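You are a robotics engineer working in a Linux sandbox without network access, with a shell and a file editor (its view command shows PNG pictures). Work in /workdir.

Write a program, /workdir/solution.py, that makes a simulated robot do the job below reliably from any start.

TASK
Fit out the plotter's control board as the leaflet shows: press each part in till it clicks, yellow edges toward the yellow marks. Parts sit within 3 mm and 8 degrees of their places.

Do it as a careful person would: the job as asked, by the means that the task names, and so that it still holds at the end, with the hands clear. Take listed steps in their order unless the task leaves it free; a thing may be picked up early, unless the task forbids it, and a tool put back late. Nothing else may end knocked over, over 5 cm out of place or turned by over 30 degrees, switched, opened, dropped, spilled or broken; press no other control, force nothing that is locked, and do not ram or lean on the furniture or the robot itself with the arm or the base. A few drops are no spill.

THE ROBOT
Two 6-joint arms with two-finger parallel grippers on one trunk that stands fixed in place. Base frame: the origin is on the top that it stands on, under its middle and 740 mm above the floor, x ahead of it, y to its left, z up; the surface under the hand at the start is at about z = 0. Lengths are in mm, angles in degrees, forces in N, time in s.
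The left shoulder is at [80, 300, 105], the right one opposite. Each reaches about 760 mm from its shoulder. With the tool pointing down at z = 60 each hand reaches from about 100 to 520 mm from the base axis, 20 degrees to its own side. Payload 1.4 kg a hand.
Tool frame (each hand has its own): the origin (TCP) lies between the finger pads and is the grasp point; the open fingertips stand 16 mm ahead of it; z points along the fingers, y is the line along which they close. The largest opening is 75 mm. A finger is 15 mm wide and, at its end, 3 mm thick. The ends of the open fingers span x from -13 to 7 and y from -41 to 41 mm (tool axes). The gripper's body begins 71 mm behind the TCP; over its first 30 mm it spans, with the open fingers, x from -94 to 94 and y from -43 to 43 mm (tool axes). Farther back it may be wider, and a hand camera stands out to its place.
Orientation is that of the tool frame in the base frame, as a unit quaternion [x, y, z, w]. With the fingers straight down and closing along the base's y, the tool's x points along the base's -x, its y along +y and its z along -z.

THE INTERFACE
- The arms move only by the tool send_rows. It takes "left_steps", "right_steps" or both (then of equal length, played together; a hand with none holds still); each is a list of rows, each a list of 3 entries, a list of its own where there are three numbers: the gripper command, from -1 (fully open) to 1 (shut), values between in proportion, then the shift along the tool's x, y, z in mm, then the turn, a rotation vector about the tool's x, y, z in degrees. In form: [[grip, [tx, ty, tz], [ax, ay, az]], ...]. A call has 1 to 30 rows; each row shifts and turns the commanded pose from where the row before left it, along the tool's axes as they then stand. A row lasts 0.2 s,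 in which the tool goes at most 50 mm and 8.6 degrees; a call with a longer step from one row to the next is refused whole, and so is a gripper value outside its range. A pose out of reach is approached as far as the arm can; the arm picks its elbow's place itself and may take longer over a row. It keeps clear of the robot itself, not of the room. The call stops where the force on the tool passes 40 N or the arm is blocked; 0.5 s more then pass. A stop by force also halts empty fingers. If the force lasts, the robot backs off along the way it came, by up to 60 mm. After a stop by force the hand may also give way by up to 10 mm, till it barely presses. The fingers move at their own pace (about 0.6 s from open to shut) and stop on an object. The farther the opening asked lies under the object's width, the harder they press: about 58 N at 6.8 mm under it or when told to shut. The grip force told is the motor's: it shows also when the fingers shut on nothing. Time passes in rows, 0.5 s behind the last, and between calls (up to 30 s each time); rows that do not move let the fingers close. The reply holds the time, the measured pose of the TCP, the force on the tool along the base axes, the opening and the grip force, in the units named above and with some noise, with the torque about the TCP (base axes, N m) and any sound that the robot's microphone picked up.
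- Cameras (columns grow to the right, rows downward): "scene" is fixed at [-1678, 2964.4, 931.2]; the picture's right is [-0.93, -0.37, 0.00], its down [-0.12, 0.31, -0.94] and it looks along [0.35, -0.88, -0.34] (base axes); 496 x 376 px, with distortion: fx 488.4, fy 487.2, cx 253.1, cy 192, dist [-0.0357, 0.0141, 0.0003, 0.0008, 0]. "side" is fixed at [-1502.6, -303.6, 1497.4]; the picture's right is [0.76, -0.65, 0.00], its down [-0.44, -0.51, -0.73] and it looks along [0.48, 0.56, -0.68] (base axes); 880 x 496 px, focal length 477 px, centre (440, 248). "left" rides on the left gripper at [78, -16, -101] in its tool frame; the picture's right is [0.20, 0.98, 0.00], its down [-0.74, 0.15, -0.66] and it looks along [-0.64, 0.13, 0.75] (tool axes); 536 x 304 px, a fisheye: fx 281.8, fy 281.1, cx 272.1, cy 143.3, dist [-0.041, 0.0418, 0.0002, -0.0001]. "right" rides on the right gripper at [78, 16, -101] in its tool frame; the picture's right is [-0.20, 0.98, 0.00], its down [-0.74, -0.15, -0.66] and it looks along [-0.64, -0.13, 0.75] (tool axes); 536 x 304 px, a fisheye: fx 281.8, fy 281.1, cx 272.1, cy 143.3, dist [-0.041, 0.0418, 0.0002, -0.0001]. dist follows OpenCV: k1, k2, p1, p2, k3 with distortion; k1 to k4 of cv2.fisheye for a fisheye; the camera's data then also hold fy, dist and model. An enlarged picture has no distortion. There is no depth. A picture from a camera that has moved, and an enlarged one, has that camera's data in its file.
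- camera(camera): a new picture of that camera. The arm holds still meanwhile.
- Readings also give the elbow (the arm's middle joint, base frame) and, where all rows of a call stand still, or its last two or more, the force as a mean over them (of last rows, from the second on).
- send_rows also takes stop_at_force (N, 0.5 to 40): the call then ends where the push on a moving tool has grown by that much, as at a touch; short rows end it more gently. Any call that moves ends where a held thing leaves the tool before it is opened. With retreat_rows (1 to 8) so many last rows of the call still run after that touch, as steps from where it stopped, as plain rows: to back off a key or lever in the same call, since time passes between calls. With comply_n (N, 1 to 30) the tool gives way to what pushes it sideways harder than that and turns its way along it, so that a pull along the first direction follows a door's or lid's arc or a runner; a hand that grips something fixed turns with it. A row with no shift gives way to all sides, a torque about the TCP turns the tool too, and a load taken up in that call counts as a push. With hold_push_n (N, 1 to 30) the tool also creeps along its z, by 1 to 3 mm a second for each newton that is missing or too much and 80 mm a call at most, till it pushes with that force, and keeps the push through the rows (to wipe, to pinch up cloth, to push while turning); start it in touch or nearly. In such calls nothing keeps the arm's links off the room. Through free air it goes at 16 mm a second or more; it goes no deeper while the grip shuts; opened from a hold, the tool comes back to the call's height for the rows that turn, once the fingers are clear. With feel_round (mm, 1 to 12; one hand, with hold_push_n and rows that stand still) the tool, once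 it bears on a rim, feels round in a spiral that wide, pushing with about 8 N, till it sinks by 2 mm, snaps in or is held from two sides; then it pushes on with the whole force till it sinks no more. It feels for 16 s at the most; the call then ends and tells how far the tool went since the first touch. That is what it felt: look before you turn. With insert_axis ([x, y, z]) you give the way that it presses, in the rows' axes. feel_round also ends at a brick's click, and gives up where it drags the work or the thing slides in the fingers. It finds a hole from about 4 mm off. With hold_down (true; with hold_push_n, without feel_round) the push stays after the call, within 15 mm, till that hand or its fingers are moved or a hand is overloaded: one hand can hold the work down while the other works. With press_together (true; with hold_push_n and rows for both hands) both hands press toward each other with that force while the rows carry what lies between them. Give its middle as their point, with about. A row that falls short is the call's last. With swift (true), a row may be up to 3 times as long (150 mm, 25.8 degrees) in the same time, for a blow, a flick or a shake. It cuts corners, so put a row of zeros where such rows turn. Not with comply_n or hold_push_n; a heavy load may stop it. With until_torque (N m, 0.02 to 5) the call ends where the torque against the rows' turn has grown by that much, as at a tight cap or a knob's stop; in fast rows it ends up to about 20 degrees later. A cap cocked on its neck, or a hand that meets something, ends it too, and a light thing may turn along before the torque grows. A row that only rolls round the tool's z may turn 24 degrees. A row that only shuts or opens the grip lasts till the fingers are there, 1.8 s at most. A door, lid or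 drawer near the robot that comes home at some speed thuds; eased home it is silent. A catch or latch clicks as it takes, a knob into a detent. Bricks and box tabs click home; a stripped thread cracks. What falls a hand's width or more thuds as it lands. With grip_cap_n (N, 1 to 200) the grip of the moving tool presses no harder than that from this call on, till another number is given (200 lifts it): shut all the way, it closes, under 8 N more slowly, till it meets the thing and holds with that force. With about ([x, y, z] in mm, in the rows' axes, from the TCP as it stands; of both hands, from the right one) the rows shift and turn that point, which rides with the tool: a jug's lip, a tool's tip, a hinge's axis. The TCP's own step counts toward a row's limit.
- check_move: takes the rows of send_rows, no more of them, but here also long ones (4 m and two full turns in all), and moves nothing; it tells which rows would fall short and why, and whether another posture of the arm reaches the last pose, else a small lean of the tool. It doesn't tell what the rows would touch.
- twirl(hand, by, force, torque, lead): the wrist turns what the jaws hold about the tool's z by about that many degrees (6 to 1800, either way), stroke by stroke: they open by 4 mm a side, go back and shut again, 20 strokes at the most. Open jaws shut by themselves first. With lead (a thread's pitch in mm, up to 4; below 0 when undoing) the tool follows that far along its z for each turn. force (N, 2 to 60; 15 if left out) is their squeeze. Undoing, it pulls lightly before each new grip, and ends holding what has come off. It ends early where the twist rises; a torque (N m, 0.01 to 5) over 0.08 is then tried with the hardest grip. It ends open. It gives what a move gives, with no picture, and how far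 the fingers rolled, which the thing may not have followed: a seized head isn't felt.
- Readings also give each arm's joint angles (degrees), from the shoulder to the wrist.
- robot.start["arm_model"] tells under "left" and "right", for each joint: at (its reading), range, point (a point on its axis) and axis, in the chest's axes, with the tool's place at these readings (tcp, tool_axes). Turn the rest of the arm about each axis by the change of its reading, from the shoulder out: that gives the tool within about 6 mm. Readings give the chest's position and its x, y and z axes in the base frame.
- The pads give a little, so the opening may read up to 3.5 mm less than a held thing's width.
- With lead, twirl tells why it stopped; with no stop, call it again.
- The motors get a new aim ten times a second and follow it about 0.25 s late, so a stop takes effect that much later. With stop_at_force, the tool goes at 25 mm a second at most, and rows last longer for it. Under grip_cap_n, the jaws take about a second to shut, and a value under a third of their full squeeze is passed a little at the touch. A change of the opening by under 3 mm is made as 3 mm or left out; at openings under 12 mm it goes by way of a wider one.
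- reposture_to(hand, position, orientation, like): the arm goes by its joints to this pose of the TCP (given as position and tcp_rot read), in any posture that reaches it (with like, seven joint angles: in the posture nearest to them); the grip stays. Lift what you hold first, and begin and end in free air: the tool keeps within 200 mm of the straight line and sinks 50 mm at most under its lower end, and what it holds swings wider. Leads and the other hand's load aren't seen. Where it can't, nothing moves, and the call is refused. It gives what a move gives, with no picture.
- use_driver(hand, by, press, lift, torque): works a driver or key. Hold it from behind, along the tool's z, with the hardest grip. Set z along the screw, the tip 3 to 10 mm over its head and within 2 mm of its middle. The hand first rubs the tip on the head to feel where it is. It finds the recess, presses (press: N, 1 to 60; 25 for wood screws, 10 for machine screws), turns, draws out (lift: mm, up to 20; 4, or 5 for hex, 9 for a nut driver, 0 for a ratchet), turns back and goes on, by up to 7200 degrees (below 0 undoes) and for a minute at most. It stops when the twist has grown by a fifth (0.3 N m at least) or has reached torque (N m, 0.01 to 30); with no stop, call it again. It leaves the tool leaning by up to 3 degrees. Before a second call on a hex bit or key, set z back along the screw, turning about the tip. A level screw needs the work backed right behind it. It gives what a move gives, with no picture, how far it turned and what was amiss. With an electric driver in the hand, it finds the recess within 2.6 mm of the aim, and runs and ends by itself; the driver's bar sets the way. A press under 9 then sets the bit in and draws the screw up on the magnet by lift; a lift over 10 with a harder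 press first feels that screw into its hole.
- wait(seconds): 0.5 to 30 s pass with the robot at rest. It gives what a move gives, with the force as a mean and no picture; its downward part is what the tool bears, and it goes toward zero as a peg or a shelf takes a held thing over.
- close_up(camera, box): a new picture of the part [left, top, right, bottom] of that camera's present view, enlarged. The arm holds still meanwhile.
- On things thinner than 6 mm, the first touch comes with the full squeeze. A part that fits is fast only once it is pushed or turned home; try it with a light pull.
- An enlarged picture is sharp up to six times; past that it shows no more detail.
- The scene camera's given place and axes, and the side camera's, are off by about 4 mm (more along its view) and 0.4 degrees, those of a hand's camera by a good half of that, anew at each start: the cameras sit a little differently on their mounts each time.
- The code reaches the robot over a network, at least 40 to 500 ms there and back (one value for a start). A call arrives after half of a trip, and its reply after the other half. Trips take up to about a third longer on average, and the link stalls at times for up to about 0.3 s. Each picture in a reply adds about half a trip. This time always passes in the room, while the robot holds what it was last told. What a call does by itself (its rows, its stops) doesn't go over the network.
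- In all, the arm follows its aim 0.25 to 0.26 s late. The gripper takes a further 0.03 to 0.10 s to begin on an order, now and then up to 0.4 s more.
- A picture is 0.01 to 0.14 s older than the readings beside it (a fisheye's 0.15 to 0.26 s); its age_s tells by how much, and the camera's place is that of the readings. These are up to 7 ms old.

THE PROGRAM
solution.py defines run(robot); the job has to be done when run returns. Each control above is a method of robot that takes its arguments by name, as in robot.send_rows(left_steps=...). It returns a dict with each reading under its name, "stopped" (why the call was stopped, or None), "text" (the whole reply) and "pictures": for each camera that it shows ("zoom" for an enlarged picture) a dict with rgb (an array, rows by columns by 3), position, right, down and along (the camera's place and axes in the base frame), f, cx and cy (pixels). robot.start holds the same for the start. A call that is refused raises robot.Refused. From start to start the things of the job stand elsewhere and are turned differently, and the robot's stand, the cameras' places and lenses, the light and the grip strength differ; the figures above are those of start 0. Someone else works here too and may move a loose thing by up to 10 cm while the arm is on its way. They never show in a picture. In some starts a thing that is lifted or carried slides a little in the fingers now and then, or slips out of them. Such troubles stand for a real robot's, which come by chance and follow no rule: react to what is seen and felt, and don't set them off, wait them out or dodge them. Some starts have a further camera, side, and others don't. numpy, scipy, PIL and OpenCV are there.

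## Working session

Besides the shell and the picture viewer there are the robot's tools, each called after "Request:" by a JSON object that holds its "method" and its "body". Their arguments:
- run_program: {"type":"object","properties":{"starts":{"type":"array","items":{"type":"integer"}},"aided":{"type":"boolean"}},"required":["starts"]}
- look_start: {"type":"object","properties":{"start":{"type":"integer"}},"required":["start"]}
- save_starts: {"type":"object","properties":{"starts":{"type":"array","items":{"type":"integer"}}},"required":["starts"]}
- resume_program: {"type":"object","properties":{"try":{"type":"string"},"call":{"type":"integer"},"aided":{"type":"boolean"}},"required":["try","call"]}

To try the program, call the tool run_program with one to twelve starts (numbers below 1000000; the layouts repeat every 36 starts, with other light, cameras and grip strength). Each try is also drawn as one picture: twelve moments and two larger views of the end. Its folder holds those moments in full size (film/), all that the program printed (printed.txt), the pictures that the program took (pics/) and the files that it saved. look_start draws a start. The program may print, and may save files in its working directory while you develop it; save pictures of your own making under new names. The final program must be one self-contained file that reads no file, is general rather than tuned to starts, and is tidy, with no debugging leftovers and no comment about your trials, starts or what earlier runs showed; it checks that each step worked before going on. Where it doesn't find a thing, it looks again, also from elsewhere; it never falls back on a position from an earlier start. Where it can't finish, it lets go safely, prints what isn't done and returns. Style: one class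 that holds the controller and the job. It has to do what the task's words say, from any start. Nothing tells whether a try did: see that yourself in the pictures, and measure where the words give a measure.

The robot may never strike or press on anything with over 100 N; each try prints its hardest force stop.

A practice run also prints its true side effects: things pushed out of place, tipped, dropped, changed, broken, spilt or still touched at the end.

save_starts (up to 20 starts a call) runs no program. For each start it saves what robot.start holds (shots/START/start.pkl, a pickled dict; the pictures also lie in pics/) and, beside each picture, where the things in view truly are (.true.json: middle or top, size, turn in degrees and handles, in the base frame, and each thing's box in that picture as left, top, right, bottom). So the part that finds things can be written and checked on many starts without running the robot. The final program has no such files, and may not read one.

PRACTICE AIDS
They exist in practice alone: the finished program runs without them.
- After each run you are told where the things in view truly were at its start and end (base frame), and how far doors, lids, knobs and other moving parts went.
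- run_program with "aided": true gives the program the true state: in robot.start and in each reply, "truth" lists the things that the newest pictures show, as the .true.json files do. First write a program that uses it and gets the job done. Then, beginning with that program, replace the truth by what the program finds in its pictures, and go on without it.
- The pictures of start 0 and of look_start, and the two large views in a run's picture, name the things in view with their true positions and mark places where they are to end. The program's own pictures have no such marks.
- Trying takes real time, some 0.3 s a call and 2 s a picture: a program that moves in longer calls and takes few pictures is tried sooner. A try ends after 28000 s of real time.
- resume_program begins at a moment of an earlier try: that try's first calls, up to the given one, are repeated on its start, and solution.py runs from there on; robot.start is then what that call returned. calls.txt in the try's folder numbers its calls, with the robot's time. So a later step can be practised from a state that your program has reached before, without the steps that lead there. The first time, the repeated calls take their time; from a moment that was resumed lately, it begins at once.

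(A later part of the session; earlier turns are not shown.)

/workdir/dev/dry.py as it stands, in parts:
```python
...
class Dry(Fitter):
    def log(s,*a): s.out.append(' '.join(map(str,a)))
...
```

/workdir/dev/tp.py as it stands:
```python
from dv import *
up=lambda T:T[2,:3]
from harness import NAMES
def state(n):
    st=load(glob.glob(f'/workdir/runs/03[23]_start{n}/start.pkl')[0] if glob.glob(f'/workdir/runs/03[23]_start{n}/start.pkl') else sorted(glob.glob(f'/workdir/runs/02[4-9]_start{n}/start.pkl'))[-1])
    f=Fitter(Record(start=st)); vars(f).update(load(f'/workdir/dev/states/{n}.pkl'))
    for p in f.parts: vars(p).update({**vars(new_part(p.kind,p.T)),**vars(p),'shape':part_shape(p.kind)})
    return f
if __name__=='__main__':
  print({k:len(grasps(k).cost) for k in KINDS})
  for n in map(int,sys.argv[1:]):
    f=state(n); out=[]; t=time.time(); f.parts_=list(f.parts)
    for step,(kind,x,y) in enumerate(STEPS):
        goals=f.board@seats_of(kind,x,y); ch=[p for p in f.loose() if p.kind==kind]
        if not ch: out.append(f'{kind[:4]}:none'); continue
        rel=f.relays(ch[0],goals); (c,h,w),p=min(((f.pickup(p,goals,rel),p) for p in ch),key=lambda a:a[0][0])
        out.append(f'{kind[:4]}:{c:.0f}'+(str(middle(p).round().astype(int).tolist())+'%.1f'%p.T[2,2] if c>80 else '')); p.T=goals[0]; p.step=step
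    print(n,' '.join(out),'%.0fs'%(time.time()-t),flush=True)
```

```bash
cd /workdir; cat > dev/sum.py <<'E'
import sys,re
for d in sys.argv[1:]:
    out=[]; step=None; fits=0
    for l in open(f'/workdir/runs/{d}/log.txt'):
        if not l.startswith('['): out.append(l.strip()[:110]); continue
        head,t=l.split('] ',1); t=t.strip(); w=t.split()
        if fits and w[0] not in('fit','bear','>>'): out.append(f'f{fits}'); fits=0
        if w[0]=='STEP':
            if w[1]!=step: step=w[1]; out.append(f'\n {step}@{head[1:].split()[0]}:')
        elif w[0]=='take': out.append('T'+w[1][0])
        elif w[0]=='hand_over': out.append('H')
        elif w[0]=='insert': out.append('I')
        elif w[0]=='fit': fits+=1
        elif w[0]=='watch' and w[1]=='1': out.append('solo')
        elif w[0]=='jam': out.append('j'+t.split('out ')[1].split()[0])
        elif w[0] in('shove','set_aside','push_home','search'): out.append(w[0])
        elif w[0]=='confirm': out.append('ok' if w[1]!='None' else 'BAD')
        elif w[0]=='SETBACK': out.append('!'+head.split()[1]+':'+re.sub(r"Setback\(|the |'|\)",'',t[8:].split(' [')[0])[:34])
        elif w[0] in('GAVE','DONE','END','TIME','EXC'): out.append(t[:60])
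    print(d,' '.join(out).replace('\n ','| '))
E
python3 dev/sum.py 036_start{4,6,9,16,12,13,0,7}
```

```text
036_start4 | 0@6: Tl I f32 !c217:controller does not go in I f32 !c427:controller does not go in I f16 ok | 1@486: Tl I f5 ok | 2@543: Tl H H !c646:fingers did not shut on part H I f31 !c868:stepper does not go in I f31 !c1071:stepper does not go in I f31 !c1283:stepper does not go in H H !c1316:part is not where it was H I f4 ok | 3@1316: Tl H !c1411:fingers did not shut on part H !c1433:fingers did not shut on part H I f17 push_home ok | 4@1557: Tl H I f7 push_home ok TIME UP END cpu 169 real 2016
036_start6 | 0@7: Tl I f11 ok | 1@96: Tl I f3 ok | 2@147: Tl H I f6 ok | 3@245: Tl H H H H H !c351:fingers did not shut on part H H H H H H H I solo f11 !c573:LinAlgError(SVD did not converge set_aside !c573:ValueError(cannot convert float Na set_aside !c573:ValueError(cannot convert float Na set_aside !c573:ValueError(cannot convert float Na set_aside !c573:ValueError(cannot convert float Na GAVE UP 3 set_aside set_aside set_aside | 4@695: I !c573:ValueError(cannot convert float Na I !c573:ValueError(cannot convert float Na I !c573:ValueError(cannot convert float Na set_aside !c573:ValueError(cannot convert float Na set_aside !c573:ValueError(cannot convert float Na set_aside !c573:ValueError(cannot convert float Na GAVE UP 4 set_aside set_aside set_aside | 5@695: set_aside !c573:ValueError(cannot convert float Na set_aside !c573:ValueError(cannot convert float Na set_aside !c573:ValueError(cannot convert float Na set_aside !c573:ValueError(cannot convert float Na set_aside !c573:ValueError(cannot convert float Na set_aside !c573:ValueError(cannot convert float Na GAVE UP 5 set_aside set_aside set_aside | 6@695: set_aside !c573:ValueError(cannot convert float Na set_aside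 !c573:ValueError(cannot convert float Na set_aside !c573:ValueError(cannot convert float Na set_aside !c573:ValueError(cannot convert float Na set_aside !c573:ValueError(cannot convert float Na set_aside !c573:ValueError(cannot convert float Na GAVE UP 6 set_aside set_aside set_aside | 7@695: set_aside !c573:ValueError(cannot convert float Na set_aside !c573:ValueError(cannot convert float Na set_aside !c573:ValueError(cannot convert float Na set_aside !c573:ValueError(cannot convert float Na set_aside !c573:ValueError(cannot convert float Na set_aside !c573:ValueError(cannot convert float Na GAVE UP 7 set_aside set_aside set_aside | 8@695: set_aside !c573:ValueError(cannot convert float Na set_aside !c573:ValueError(cannot convert float Na set_aside !c573:ValueError(cannot convert float Na set_aside !c573:ValueError(cannot convert float Na set_aside !c573:ValueError(cannot convert float Na set_aside !c573:ValueError(cannot convert float Na GAVE UP 8 set_aside set_aside set_aside | 9@695: set_aside !c573:ValueError(cannot convert float Na set_aside !c573:ValueError(cannot convert float Na set_aside !c573:ValueError(cannot convert float Na set_aside !c573:ValueError(cannot convert float Na set_aside !c573:ValueError(cannot convert float Na set_aside !c573:ValueError(cannot convert float Na GAVE UP 9 set_aside set_aside set_aside | 10@695: set_aside !c573:ValueError(cannot convert float Na set_aside !c573:ValueError(cannot convert float Na set_aside !c573:ValueError(cannot convert float Na set_aside !c573:ValueError(cannot convert float Na set_aside !c573:ValueError(cannot convert float Na set_aside !c573:ValueError(cannot convert float Na GAVE UP 10 set_aside set_aside set_aside | 11@695: set_aside !c573:ValueError(cannot convert float Na set_aside !c573:ValueError(cannot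 convert float Na set_aside !c573:ValueError(cannot convert float Na set_aside !c573:ValueError(cannot convert float Na set_aside !c573:ValueError(cannot convert float Na set_aside !c573:ValueError(cannot convert float Na GAVE UP 11 set_aside set_aside set_aside set_aside set_aside set_aside DONE [0, 1, 2] END cpu 85 real 908
036_start9 | 0@6: Tr !c8:part is not where it was search Tr I f5 ok | 1@89: Tr I f4 ok | 2@146: Tl H !c147:part is not where it was H I f29 !c365:stepper does not go in I f31 ok | 3@618: Tl H I f24 !c777:stepper does not go in I f30 !c980:stepper does not go in I f19 push_home ok | 4@1165: shove search Tl H I f11 ok | 5@1392: Tl H !c1332:fingers did not shut on part H I f3 ok | 6@1498: Tr H H I f7 ok | 7@1626: Tr H I solo f3 ok | 8@1710: Tr !c1546:there is no free way for arm Tr !c1547:there is no free way for arm Tr !c1548:there is no free way for arm Tr !c1549:there is no free way for arm shove !c1551:there is no free way for arm GAVE UP 8 | 9@1740: Tr !c1555:there is no free way for arm Tr !c1556:there is no free way for arm Tr !c1557:there is no free way for arm Tr !c1558:there is no free way for arm shove !c1560:there is no free way for arm GAVE UP 9 | 10@1766: Tr !c1564:there is no free way for arm Tr !c1565:there is no free way for arm Tr !c1566:there is no free way for arm Tr !c1567:there is no free way for arm shove !c1569:there is no free way for arm TIME UP END cpu 220 real 2002
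036_start16 | 0@8: Tl I f19 !c144:controller does not go in I f23 !c301:controller does not go in I f4 ok | 1@393: Tr I f26 !c524:display does not go in I f25 !c704:display does not go in I f32 !c930:display does not go in H H I f32 !c1184:display does not go in I f32 !c1403:display does not go in I f34 !c1625:display does not go in TIME UP END cpu 160 real 2101
036_start12 | 0@7: Tr !c10:part is not where it was search Tr H H I f3 ok | 1@236: Tl I f3 ok | 2@309: Tr H !c227:fingers did not shut on part H !c248:part has left fingers search Tr H !c308:fingers did not shut on part H !c329:fingers did not shut on part H !c350:fingers did not shut on part H I f35 push_home ok | 3@858: Tl H I f8 ok | 4@972: Tl H I f3 ok | 5@1062: Tl !c812:part is not where it was search Tl H I f5 ok | 6@1191: Tr !c904:part is not where it was search Tr H I f3 ok | 7@1303: Tr H I f6 ok | 8@1404: Tr H I f6 ok | 9@1505: Tr !c1139:arm was stopped on its way Tr !c1142:arm was stopped on its way Tr !c1145:arm was stopped on its way Tr !c1148:arm was stopped on its way shove !c1156:arm was stopped on its way search GAVE UP 9 | 10@1574: Tr H I f6 ok | 11@1680: Tr !c1255:part is not where it was search Tr !c1266:part is not where it was search Tr !c1277:part is not where it was search Tr !c1288:part is not where it was search shove search Tl I f6 ok DONE [0, 1, 2, 3, 4, 5, 6, 7, 8, 10, 11] END cpu 198 real 1907
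036_start13 | 0@7: j8.0 Tl I f16 ok | 1@254: Tr I f3 ok | 2@317: Tr H I f4 ok | 3@407: Tl H I f3 ok | 4@494: Tl H I f4 ok | 5@596: Tl H I !c456:part does not sit in fingers as it I !c465:part does not sit in fingers as it I !c474:part does not sit in fingers as it I !c483:part does not sit in fingers as it H !c493:part is not where it was H !c501:part is not where it was GAVE UP 5 set_aside H set_aside H set_aside H | 6@798: set_aside H !c534:part is not where it was set_aside H !c542:part is not where it was set_aside H !c550:part is not where it was set_aside H !c558:part is not where it was set_aside H !c566:part is not where it was set_aside H !c574:part is not where it was GAVE UP 6 set_aside H set_aside H set_aside H | 7@933: set_aside H !c607:part is not where it was set_aside H !c615:part is not where it was set_aside H !c623:part is not where it was set_aside H !c631:part is not where it was set_aside H !c639:part is not where it was set_aside H !c647:part is not where it was GAVE UP 7 set_aside H set_aside H set_aside H | 8@1087: set_aside H !c680:part is not where it was set_aside H !c688:part is not where it was set_aside H !c696:part is not where it was set_aside H !c704:part is not where it was set_aside H !c712:part is not where it was set_aside H !c720:part is not where it was GAVE UP 8 set_aside H set_aside H set_aside H | 9@1214: set_aside H !c753:part is not where it was set_aside H !c761:part is not where it was set_aside H !c769:part is not where it was set_aside H !c777:part is not where it was set_aside H !c785:part is not where it was set_aside H !c793:part is not where it was GAVE UP 9 set_aside H set_aside H set_aside H | 10@1341: set_aside H !c826:part is not where it was set_aside H !c834:part is not where it was set_aside H !c842:part is not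 where it was set_aside H !c850:part is not where it was set_aside H !c858:part is not where it was set_aside H !c866:part is not where it was GAVE UP 10 set_aside H set_aside H set_aside H | 11@1486: set_aside H !c899:part is not where it was set_aside H !c907:part is not where it was set_aside H !c915:part is not where it was set_aside H !c923:part is not where it was set_aside H !c931:part is not where it was set_aside H !c939:part is not where it was GAVE UP 11 set_aside H set_aside H set_aside H set_aside H set_aside H set_aside H DONE [0, 1, 2, 3, 4] END cpu 174 real 1474
036_start0 | 0@7: j9.7 search j5.9 search Tl !c92:part is not where it was search Tl I f6 ok | 1@528: Tl I f3 ok | 2@574: Tr H I f29 !c427:stepper does not go in I f5 BAD !c483:stepper does not sit in its socket search Tl H H H H H !c620:fingers did not shut on part H I f9 ok | 3@1207: Tl H I f4 ok | 4@1302: Tl H I f5 ok | 5@1414: Tl H !c898:part is not where it was H I f6 ok | 6@1535: Tr !c977:part is not where it was search Tr H I f3 ok | 7@1637: Tr H I f11 ok | 8@1784: Tr H I f23 ok | 9@1974: Tr H I f3 ok | 10@2056: Tr H TIME UP END cpu 173 real 2022
036_start7 | 0@8: j14.6 j13.1 j11.3 !c78:power plug does not yield search j12.1 j10.5 !c153:power plug does not yield search j10.0 j6.8 !c221:power plug does not yield search j7.2 !c257:power plug does not yield search j6.6 !c306:power plug does not yield search j7.1 search Tl I f31 !c613:controller does not go in I solo f31 !c794:controller does not go in I !c798:arm was stopped on its way H !c802:arm was stopped on its way H !c806:arm was stopped on its way H !c810:arm was stopped on its way GAVE UP 0 set_aside set_aside set_aside | 1@2141: set_aside !c840:arm was stopped on its way set_aside !c844:arm was stopped on its way set_aside !c848:arm was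 stopped on its way set_aside !c852:arm was stopped on its way set_aside !c856:arm was stopped on its way set_aside !c860:arm was stopped on its way GAVE UP 1 set_aside set_aside set_aside | 2@2196: set_aside !c888:arm was stopped on its way set_aside !c893:arm was stopped on its way set_aside !c898:arm was stopped on its way set_aside !c903:arm was stopped on its way set_aside !c908:arm was stopped on its way set_aside !c913:arm was stopped on its way GAVE UP 2 set_aside set_aside set_aside | 3@2244: set_aside !c942:arm was stopped on its way set_aside !c947:arm was stopped on its way set_aside !c952:arm was stopped on its way set_aside !c957:arm was stopped on its way set_aside !c962:arm was stopped on its way set_aside !c967:arm was stopped on its way GAVE UP 3 set_aside set_aside set_aside | 4@2291: set_aside !c997:arm was stopped on its way set_aside !c1002:arm was stopped on its way set_aside !c1007:arm was stopped on its way set_aside !c1012:arm was stopped on its way set_aside !c1017:arm was stopped on its way set_aside !c1022:arm was stopped on its way GAVE UP 4 set_aside set_aside set_aside | 5@2331: set_aside !c1052:arm was stopped on its way set_aside !c1057:arm was stopped on its way set_aside !c1062:arm was stopped on its way set_aside !c1067:arm was stopped on its way set_aside !c1072:arm was stopped on its way set_aside !c1077:arm was stopped on its way GAVE UP 5 set_aside set_aside set_aside | 6@2372: set_aside !c1107:arm was stopped on its way set_aside !c1112:arm was stopped on its way set_aside !c1117:arm was stopped on its way set_aside !c1122:arm was stopped on its way set_aside !c1127:arm was stopped on its way set_aside !c1132:arm was stopped on its way GAVE UP 6 set_aside set_aside set_aside | 7@2412: set_aside !c1162:arm was stopped on its way set_aside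 !c1167:arm was stopped on its way set_aside !c1172:arm was stopped on its way set_aside !c1177:arm was stopped on its way set_aside !c1182:arm was stopped on its way set_aside !c1187:arm was stopped on its way GAVE UP 7 set_aside set_aside set_aside | 8@2453: set_aside !c1217:arm was stopped on its way set_aside !c1222:arm was stopped on its way set_aside !c1227:arm was stopped on its way set_aside !c1232:arm was stopped on its way set_aside !c1237:arm was stopped on its way set_aside !c1242:arm was stopped on its way GAVE UP 8 set_aside set_aside set_aside | 9@2494: set_aside !c1272:arm was stopped on its way set_aside !c1277:arm was stopped on its way set_aside !c1282:arm was stopped on its way set_aside !c1287:arm was stopped on its way set_aside !c1292:arm was stopped on its way set_aside !c1297:arm was stopped on its way GAVE UP 9 set_aside set_aside set_aside | 10@2535: set_aside !c1327:arm was stopped on its way set_aside !c1332:arm was stopped on its way set_aside !c1337:arm was stopped on its way set_aside !c1342:arm was stopped on its way set_aside !c1347:arm was stopped on its way set_aside !c1352:arm was stopped on its way GAVE UP 10 set_aside set_aside set_aside | 11@2577: set_aside !c1382:arm was stopped on its way set_aside !c1387:arm was stopped on its way set_aside !c1392:arm was stopped on its way set_aside !c1397:arm was stopped on its way set_aside !c1402:arm was stopped on its way set_aside !c1407:arm was stopped on its way GAVE UP 11 set_aside set_aside set_aside set_aside set_aside set_aside DONE [] END cpu 110 real 2040
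```

```bash
cd /workdir; ls; ls src dev; wc -l src/*.py
```

```text
dev
pics
runs
shots
solution.py
src
start0
dev:
P.pkl
__pycache__
adopt.py
an1.py
an2.py
an3.py
an4.py
an5.py
an6.py
board.pkl
board2.pkl
boardobs.pkl
bundle.py
byname.py
calib.py
colfit.py
colours.py
crop.py
dry.py
dv.py
ed.py
ex.py
exp_insert.py
exp_stroke.py
exp_stuck.py
fit_controller.pkl
fit_display.pkl
fit_fuse.pkl
fit_knob.pkl
fit_motor.pkl
fit_power.pkl
fit_relay.pkl
fit_stepper.pkl
fitb3.py
fitb4.py
fitboard.py
fitboard2.py
fitp2.py
fitparts.py
harness.py
holderobs.pkl
ins.py
kin.py
label.py
labels.pkl
labels2.pkl
main.py
mounts.pkl
mv.py
pairs.py
parts0.py
parts1.py
rect.py
run_full.py
run_survey.py
samples.pkl
search0.py
show.py
singles.py
states
stiff.py
sum.py
survey_sel.py
sv.py
t1.py
t10.py
t11.py
t12.py
t2.py
t3.py
t4.py
t5.py
t6.py
t7.py
t8.py
t9.py
tj.py
tp.py
tp2.py
tp3.py
truths.pkl
vis0.py

src:
a_geom.py
b_shape.py
build.py
c_view.py
d_seeing.py
e_things.py
g_search.py
h_grasp.py
i_jam.py
looks.txt
m_arm.py
n_look.py
o_survey.py
p_parts.py
p_stuck.py
q_fit.py
z_run.py
   264 src/a_geom.py
   100 src/b_shape.py
     6 src/build.py
    37 src/c_view.py
   195 src/d_seeing.py
   155 src/e_things.py
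   206 src/g_search.py
   108 src/h_grasp.py
    84 src/i_jam.py
   221 src/m_arm.py
   120 src/n_look.py
   189 src/o_survey.py
   277 src/p_parts.py
    99 src/p_stuck.py
   256 src/q_fit.py
     2 src/z_run.py
  2319 total
```

```bash
cd /workdir; cat src/q_fit.py src/z_run.py
```

```text
    # ------------------------------------------------------------ fitting parts

    def watch(self, part, T):
        """Brings the other camera to where it sees the held part at T, across the line of sight of the hand's own.
        Returns the hands whose cameras have it in view."""
        hand, other, point = part.hand, OTHER[part.hand], carry(T, part.shape.centre)
        arm, raised = (self.arm_solids(hand, backward(self.arm[hand], shift(0, 0, rise) @ T @ inv(part.held))) for rise in (0, 30))
        own, corners = unit(point - carry(T @ inv(part.held), self.mount[hand][:3, 3])), carry(T, part.shape.corners)
        options = np.concatenate([self.vantages(other, point, distance, (18, 60), 2500) for distance in (215, 270, 340, 420)])
        options = options[self.clearance(other, options, np.r_[arm, raised]) > 32]
        eyes, solids = (forward(self.arm[other], options) @ self.mount[other])[:, :3, 3], np.r_[arm, near(self.lying(), point, 60)]
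        cost = 30 * (unit(point - eyes) @ own) ** 2 + norm(point - eyes) / 30 + self.effort(other, options)
        best = np.argsort(cost)[:120]
        cost = cost[best] + [40 * hidden(eye, corners, solids, -.5).mean() for eye in eyes[best]]
        for k in best[np.argsort(cost)[:3]]:
            with suppress(Setback):
                self.travel(other, options[k])
                return hand, other
        return hand,

    def sight_socket(self, hand, seat):
        """A close look at a socket, and the board's place as this hand finds it."""
        view = self.picture(hand, carry(self.board @ seat, 12 * Z), 62)
        found = refine(board_shape(), [self.masked(view)], belief(self.board, 2.5, .4), reaches=(14, 10, 6, 4, 3, 2))
        if found.fit < .5:
            found = hunt(board_shape(), self.masked(view), belief(self.board, 4, .6))
        if found.fit < .45:
            raise Setback('the socket is not to be seen')
        return view, found.T

    def on_board(self, view, board, part):
        """The view with the board and the other parts as things that may hide this one."""
        view = self.masked(view, part)
        view.blockers = np.r_[view.blockers, near(placed(board, board_shape().solids), middle(part), 45)]
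        return view

    def sight_fit(self, part, seat, hands, doubt=1):
        """Finds with these hands' cameras how the part sits in the fingers, and where its seat is for the hand that has it."""
        (own, board), views = self.sight_socket(part.hand, seat), []
        for hand in hands[1:]:
            with suppress(Setback):
                other, seen = self.sight_socket(hand, seat)
                other.eye = board @ inv(seen) @ other.eye
                views.append(other)
        known = belief(own.tool @ part.held, doubt, 1.5 * doubt)
        part.T = known.T
        views = [self.on_board(view, board, part) for view in (own, *views)]
        found = refine(part.shape, views, known, reaches=(8, 5, 3, 2, 2))
        if doubt > 1 or found.fit < .6:
            for first, second in itertools.permutations(views * 2 if len(views) == 1 else views):
                start = hunt(part.shape, second, loosened(hunt(part.shape, first, known), 1.5, 1.5)).T
                found = max(found, refine(part.shape, views, known, start, (5, 3, 2, 2)), key=lambda each: each.fit)
        if found.fit < .45:
            raise Setback('the part does not sit in the fingers as it should')
        part.T = found.T
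        same = all(right_way_round(part, part.T, view) for view in views)
        part.held = inv(own.tool) @ part.T
        if not same:
            raise Setback('the part is the wrong way round')
        return board @ seat

    def enter(self, part, seat, hands, goal, aside):
        """Lines the held part up over its socket and lets it down on it. Returns the seat's place."""
        hand, rim = part.hand, KINDS[part.kind].shoulder
        for _ in range(4):
            self.glide(hand, shift(*aside, rim + 2.5) @ goal @ inv(part.held), 5, .3)
            goal = self.sight_fit(part, seat, hands)
            if astray(part, shift(*aside, 0) @ goal) < .7:
                break
        self.glide(hand, shift(*aside, rim - 2.5) @ goal @ inv(part.held), 5)
        self.bear(hand, self.joints(hand), -6 * Z, 2)
        return self.sight_fit(part, seat, hands)

    def press(self, hand):
        """Presses straight down, ever harder, till there is a click."""
        joints = self.joints(hand)
        for force in np.unique(np.minimum((14, 22, 29, 35), strength(self.arm[hand], joints))):
            if not self.clicked and not self.bear(hand, joints, -force * Z, 4):
                self.anchor(hand)
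                return
        self.bear(hand, joints, -3 * Z)

    def insert(self, part, step, seat):
        """Brings the held part over its socket and presses it in."""
        hand, rim, goal = part.hand, KINDS[part.kind].shoulder, self.board @ seat
        self.park(OTHER[hand])
        self.travel(hand, backward(self.arm[hand], shift(0, 0, headroom(part.shape, goal)) @ goal @ inv(part.held)))
        self.check_hold(part)
        if not self.inspect(hand, part, (1, .4, 1, 1, 3, 1)):
            raise Setback('the part is the wrong way round')
        hands = self.watch(part, shift(0, 0, rim) @ goal)
        self.glide(hand, shift(0, 0, rim + 14) @ goal @ inv(part.held))
        goal, self.clicked = self.sight_fit(part, seat, hands, 2), False
        for count in range(6):
            goal = self.enter(part, seat, hands, goal, .25 * count * unit(self.random.normal(size=2)))
            if astray(part, goal) < 1.4 or (part.T - goal)[2, 3] < rim - 1.5:
                self.press(hand)
                goal = goal if self.clicked else self.sight_fit(part, seat, hands, 2)
            if self.clicked or (part.T - goal)[2, 3] < rim - 2.2 and astray(part, goal) < 2.5:
                part.step, part.clicked = step, self.clicked
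                self.let_go(part)
                part.T = self.board @ seat
                return self.confirm(part)
            self.bear(hand, self.joints(hand), np.zeros(3))
            self.lift(hand, rim + 2.5 - (part.T - goal)[2, 3])
        raise Setback(f'the {part.kind} does not go in')

    def push_home(self, part, height):
        """Presses with shut fingers on a part that stands in its socket."""
        top, options = carry(part.T, np.array([0, 0, part.shape.high[:, 2].max() + height])), []
        for hand in SIDE:
            self.park(hand)
            self.set_width(hand, 0)
        for hand in SIDE:
            with suppress(Setback):
                _, tools, joints = self.pokes(hand, np.tile(top, (300, 1)), 15, self.things(part))
                merit = strength(self.arm[hand], joints) - 100 * tools[:, 2, 2] - 60 / slack(self.arm[hand], joints)
                options.append((merit.max(), hand, tools[merit.argmax()]))
        if not options:
            raise Setback(f'there is no room to press the {part.kind}')
        _, hand, tool = max(options, key=lambda option: option[0])
        self.travel(hand, backward(self.arm[hand], shift(0, 0, HOVER) @ tool))
        self.glide(hand, shift(0, 0, 15) @ tool)
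        self.descend(hand, self.sight_socket(hand, inv(self.board) @ part.T)[1] @ inv(self.board) @ tool)
        self.clicked = False
        self.press(hand)
        part.clicked = True
        self.lift(hand, HOVER)

    def confirm(self, part):
        """Looks whether a part sits home in its socket, and presses on it where it doesn't or hasn't clicked."""
        seat, eyes = inv(self.board) @ part.T, []
        for _ in range(5):
            view, board = self.sight_socket(self.face(middle(part), eyes), seat)
            view = self.on_board(view, board, part)
            found = rated(part.shape, view, board @ seat @ shift(Z), (.3, .3, 3), 1.5)
            height = (found.T - board @ seat)[2, 3]
            if not found.good or astray(Record(T=found.T, shape=part.shape), board @ seat) > 2.5:
                eyes.append(view.eye[:3, 3])
            elif part.clicked and height < 2:
                return
            else:
                self.push_home(part, max(height, 0))
        part.step, part.sure = None, False
        raise Setback(f'the {part.kind} does not sit in its socket')

    # ------------------------------------------------------------ the job

    def in_the_way(self, goal, part):
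        """A loose part that lies too near to where another is to go."""
        corners = carry(goal, np.r_[part.shape.corners, [part.shape.centre]])
        return next((other for other in self.loose() if other is not part
                     and min(gap(corners, placed(other.T, other.shape.solids)).min(),
                             gap(carry(other.T, other.shape.corners), placed(goal, part.shape.solids)).min()) < 12), None)

    def deliver(self, part, step):
        """Makes the next move with a held part: fits it, or gets a better hold for that."""
        seats, way = seats_of(*STEPS[step]), one_way(inv(part.held), part.width + .8)
        goals = self.board @ seats
        direct = self.placing(part.hand, part, way, goals)[:, 0] + 25 * part.misses
        if direct.min() > 45:
            relays = self.relays(part, goals, 800)
            costs = self.prospects(part.hand, part, way, goals, relays)[1][0]
            if costs.min(initial=np.inf) < direct.min() and self.pass_on(part, relays[OTHER[part.hand]], costs):
                return
        if direct.min() > 100:
            return self.set_aside(part)
        part.misses += 1
        self.insert(part, step, seats[direct.argmin()])

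    def fetch(self, choice, goals):
        """Takes the handiest of some parts for a goal. Where none can be brought there, moves one to a better place."""
        for count, places in (60, goals), (250, goals), (60, self.resting_places(choice[0], 12)):
            relays = self.relays(choice[0], places, count)
            (_, hand, way), part = min(((self.pickup(part, places, relays, count), part) for part in choice), key=lambda plan: plan[0][0])
            if hand and self.setbacks % 5 < 4:
                return self.take(hand, part, way)
        self.setbacks += 1
        self.shove(part)

    def advance(self, step):
        """Makes the next move toward one of the leaflet's steps."""
        kind, goals = STEPS[step][0], self.board @ seats_of(*STEPS[step])
        held = next((part for part in self.parts if part.hand), None)
        choice = [part for part in self.loose() if part.kind == kind]
        stuck = [part for part in self.loose() if self.jammed(part)]
        if held:
            wanted = held.kind == kind and not self.in_the_way(goals[0], held)
            return self.deliver(held, step) if wanted else self.set_aside(held)
        if stuck:
            return self.ease(min(stuck, key=lambda part: way_out(part.kind, inv(self.board) @ part.T)))
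        if not choice:
            self.search()
            raise Setback(f'no {kind} is to be found')
        for part, goal in itertools.product(choice, goals):
            if astray(part, goal) < 4 and part.T[2, 2] > .98 and (part.T - goal)[2, 3] < KINDS[kind].shoulder - 1.5:
                part.T, part.step = goal, step
                return self.confirm(part)
        other = self.in_the_way(goals[0], new_part(kind, goals[0]))
        if other and other.kind != kind:
            return self.fetch([other], self.resting_places(other, 12))
        self.fetch([other] if other else choice, goals)

    def recover(self):
        """Lifts the hands clear and looks again for the parts that are in doubt."""
        for hand in SIDE:
            if hand in self.unsure:
                self.anchor(hand)
            rise = CRUISE + 10 - self.tool(hand)[2, 3]
            if rise > 12:
                with suppress(Setback):
                    self.lift(hand, rise)
        doubtful = [part for part in self.loose() if not part.sure]
        for part in doubtful:
            self.forget(part)
        if doubtful:
            self.search(middle(doubtful[0]))

    def accomplish(self, step):
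        """Works toward a step till it is done, and tries anew after setbacks."""
        self.setbacks = 0
        for _ in range(200):
            if any(part.step == step for part in self.parts):
                return
            try:
                self.recover()
                self.advance(step)
            except (Setback, self.robot.Refused, ValueError):
                self.setbacks += 1
                if self.setbacks > 20:
                    raise
        raise Setback(f'the {STEPS[step][0]} gets no nearer to its socket')

    def finish(self):
        """Leaves the hands empty and clear."""
        for _ in range(3):
            with suppress(Setback, self.robot.Refused, ValueError):
                for part in self.parts:
                    if part.hand:
                        self.set_aside(part)
        for hand in SIDE:
            for _ in range(3):
                with suppress(Setback, self.robot.Refused):
                    self.park(hand)

    def work(self):
        try:
            self.calibrate()
            self.search()
            for step in range(len(STEPS)):
                self.accomplish(step)
        except (Setback, self.robot.Refused, ValueError) as trouble:
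            print('Stopped:', trouble)
        self.finish()
        for step in sorted(set(range(len(STEPS))) - {part.step for part in self.parts}):
            print(f'Not done: step {step + 1}, the {STEPS[step][0]}.')
def run(robot):
    Fitter(robot).work()
```

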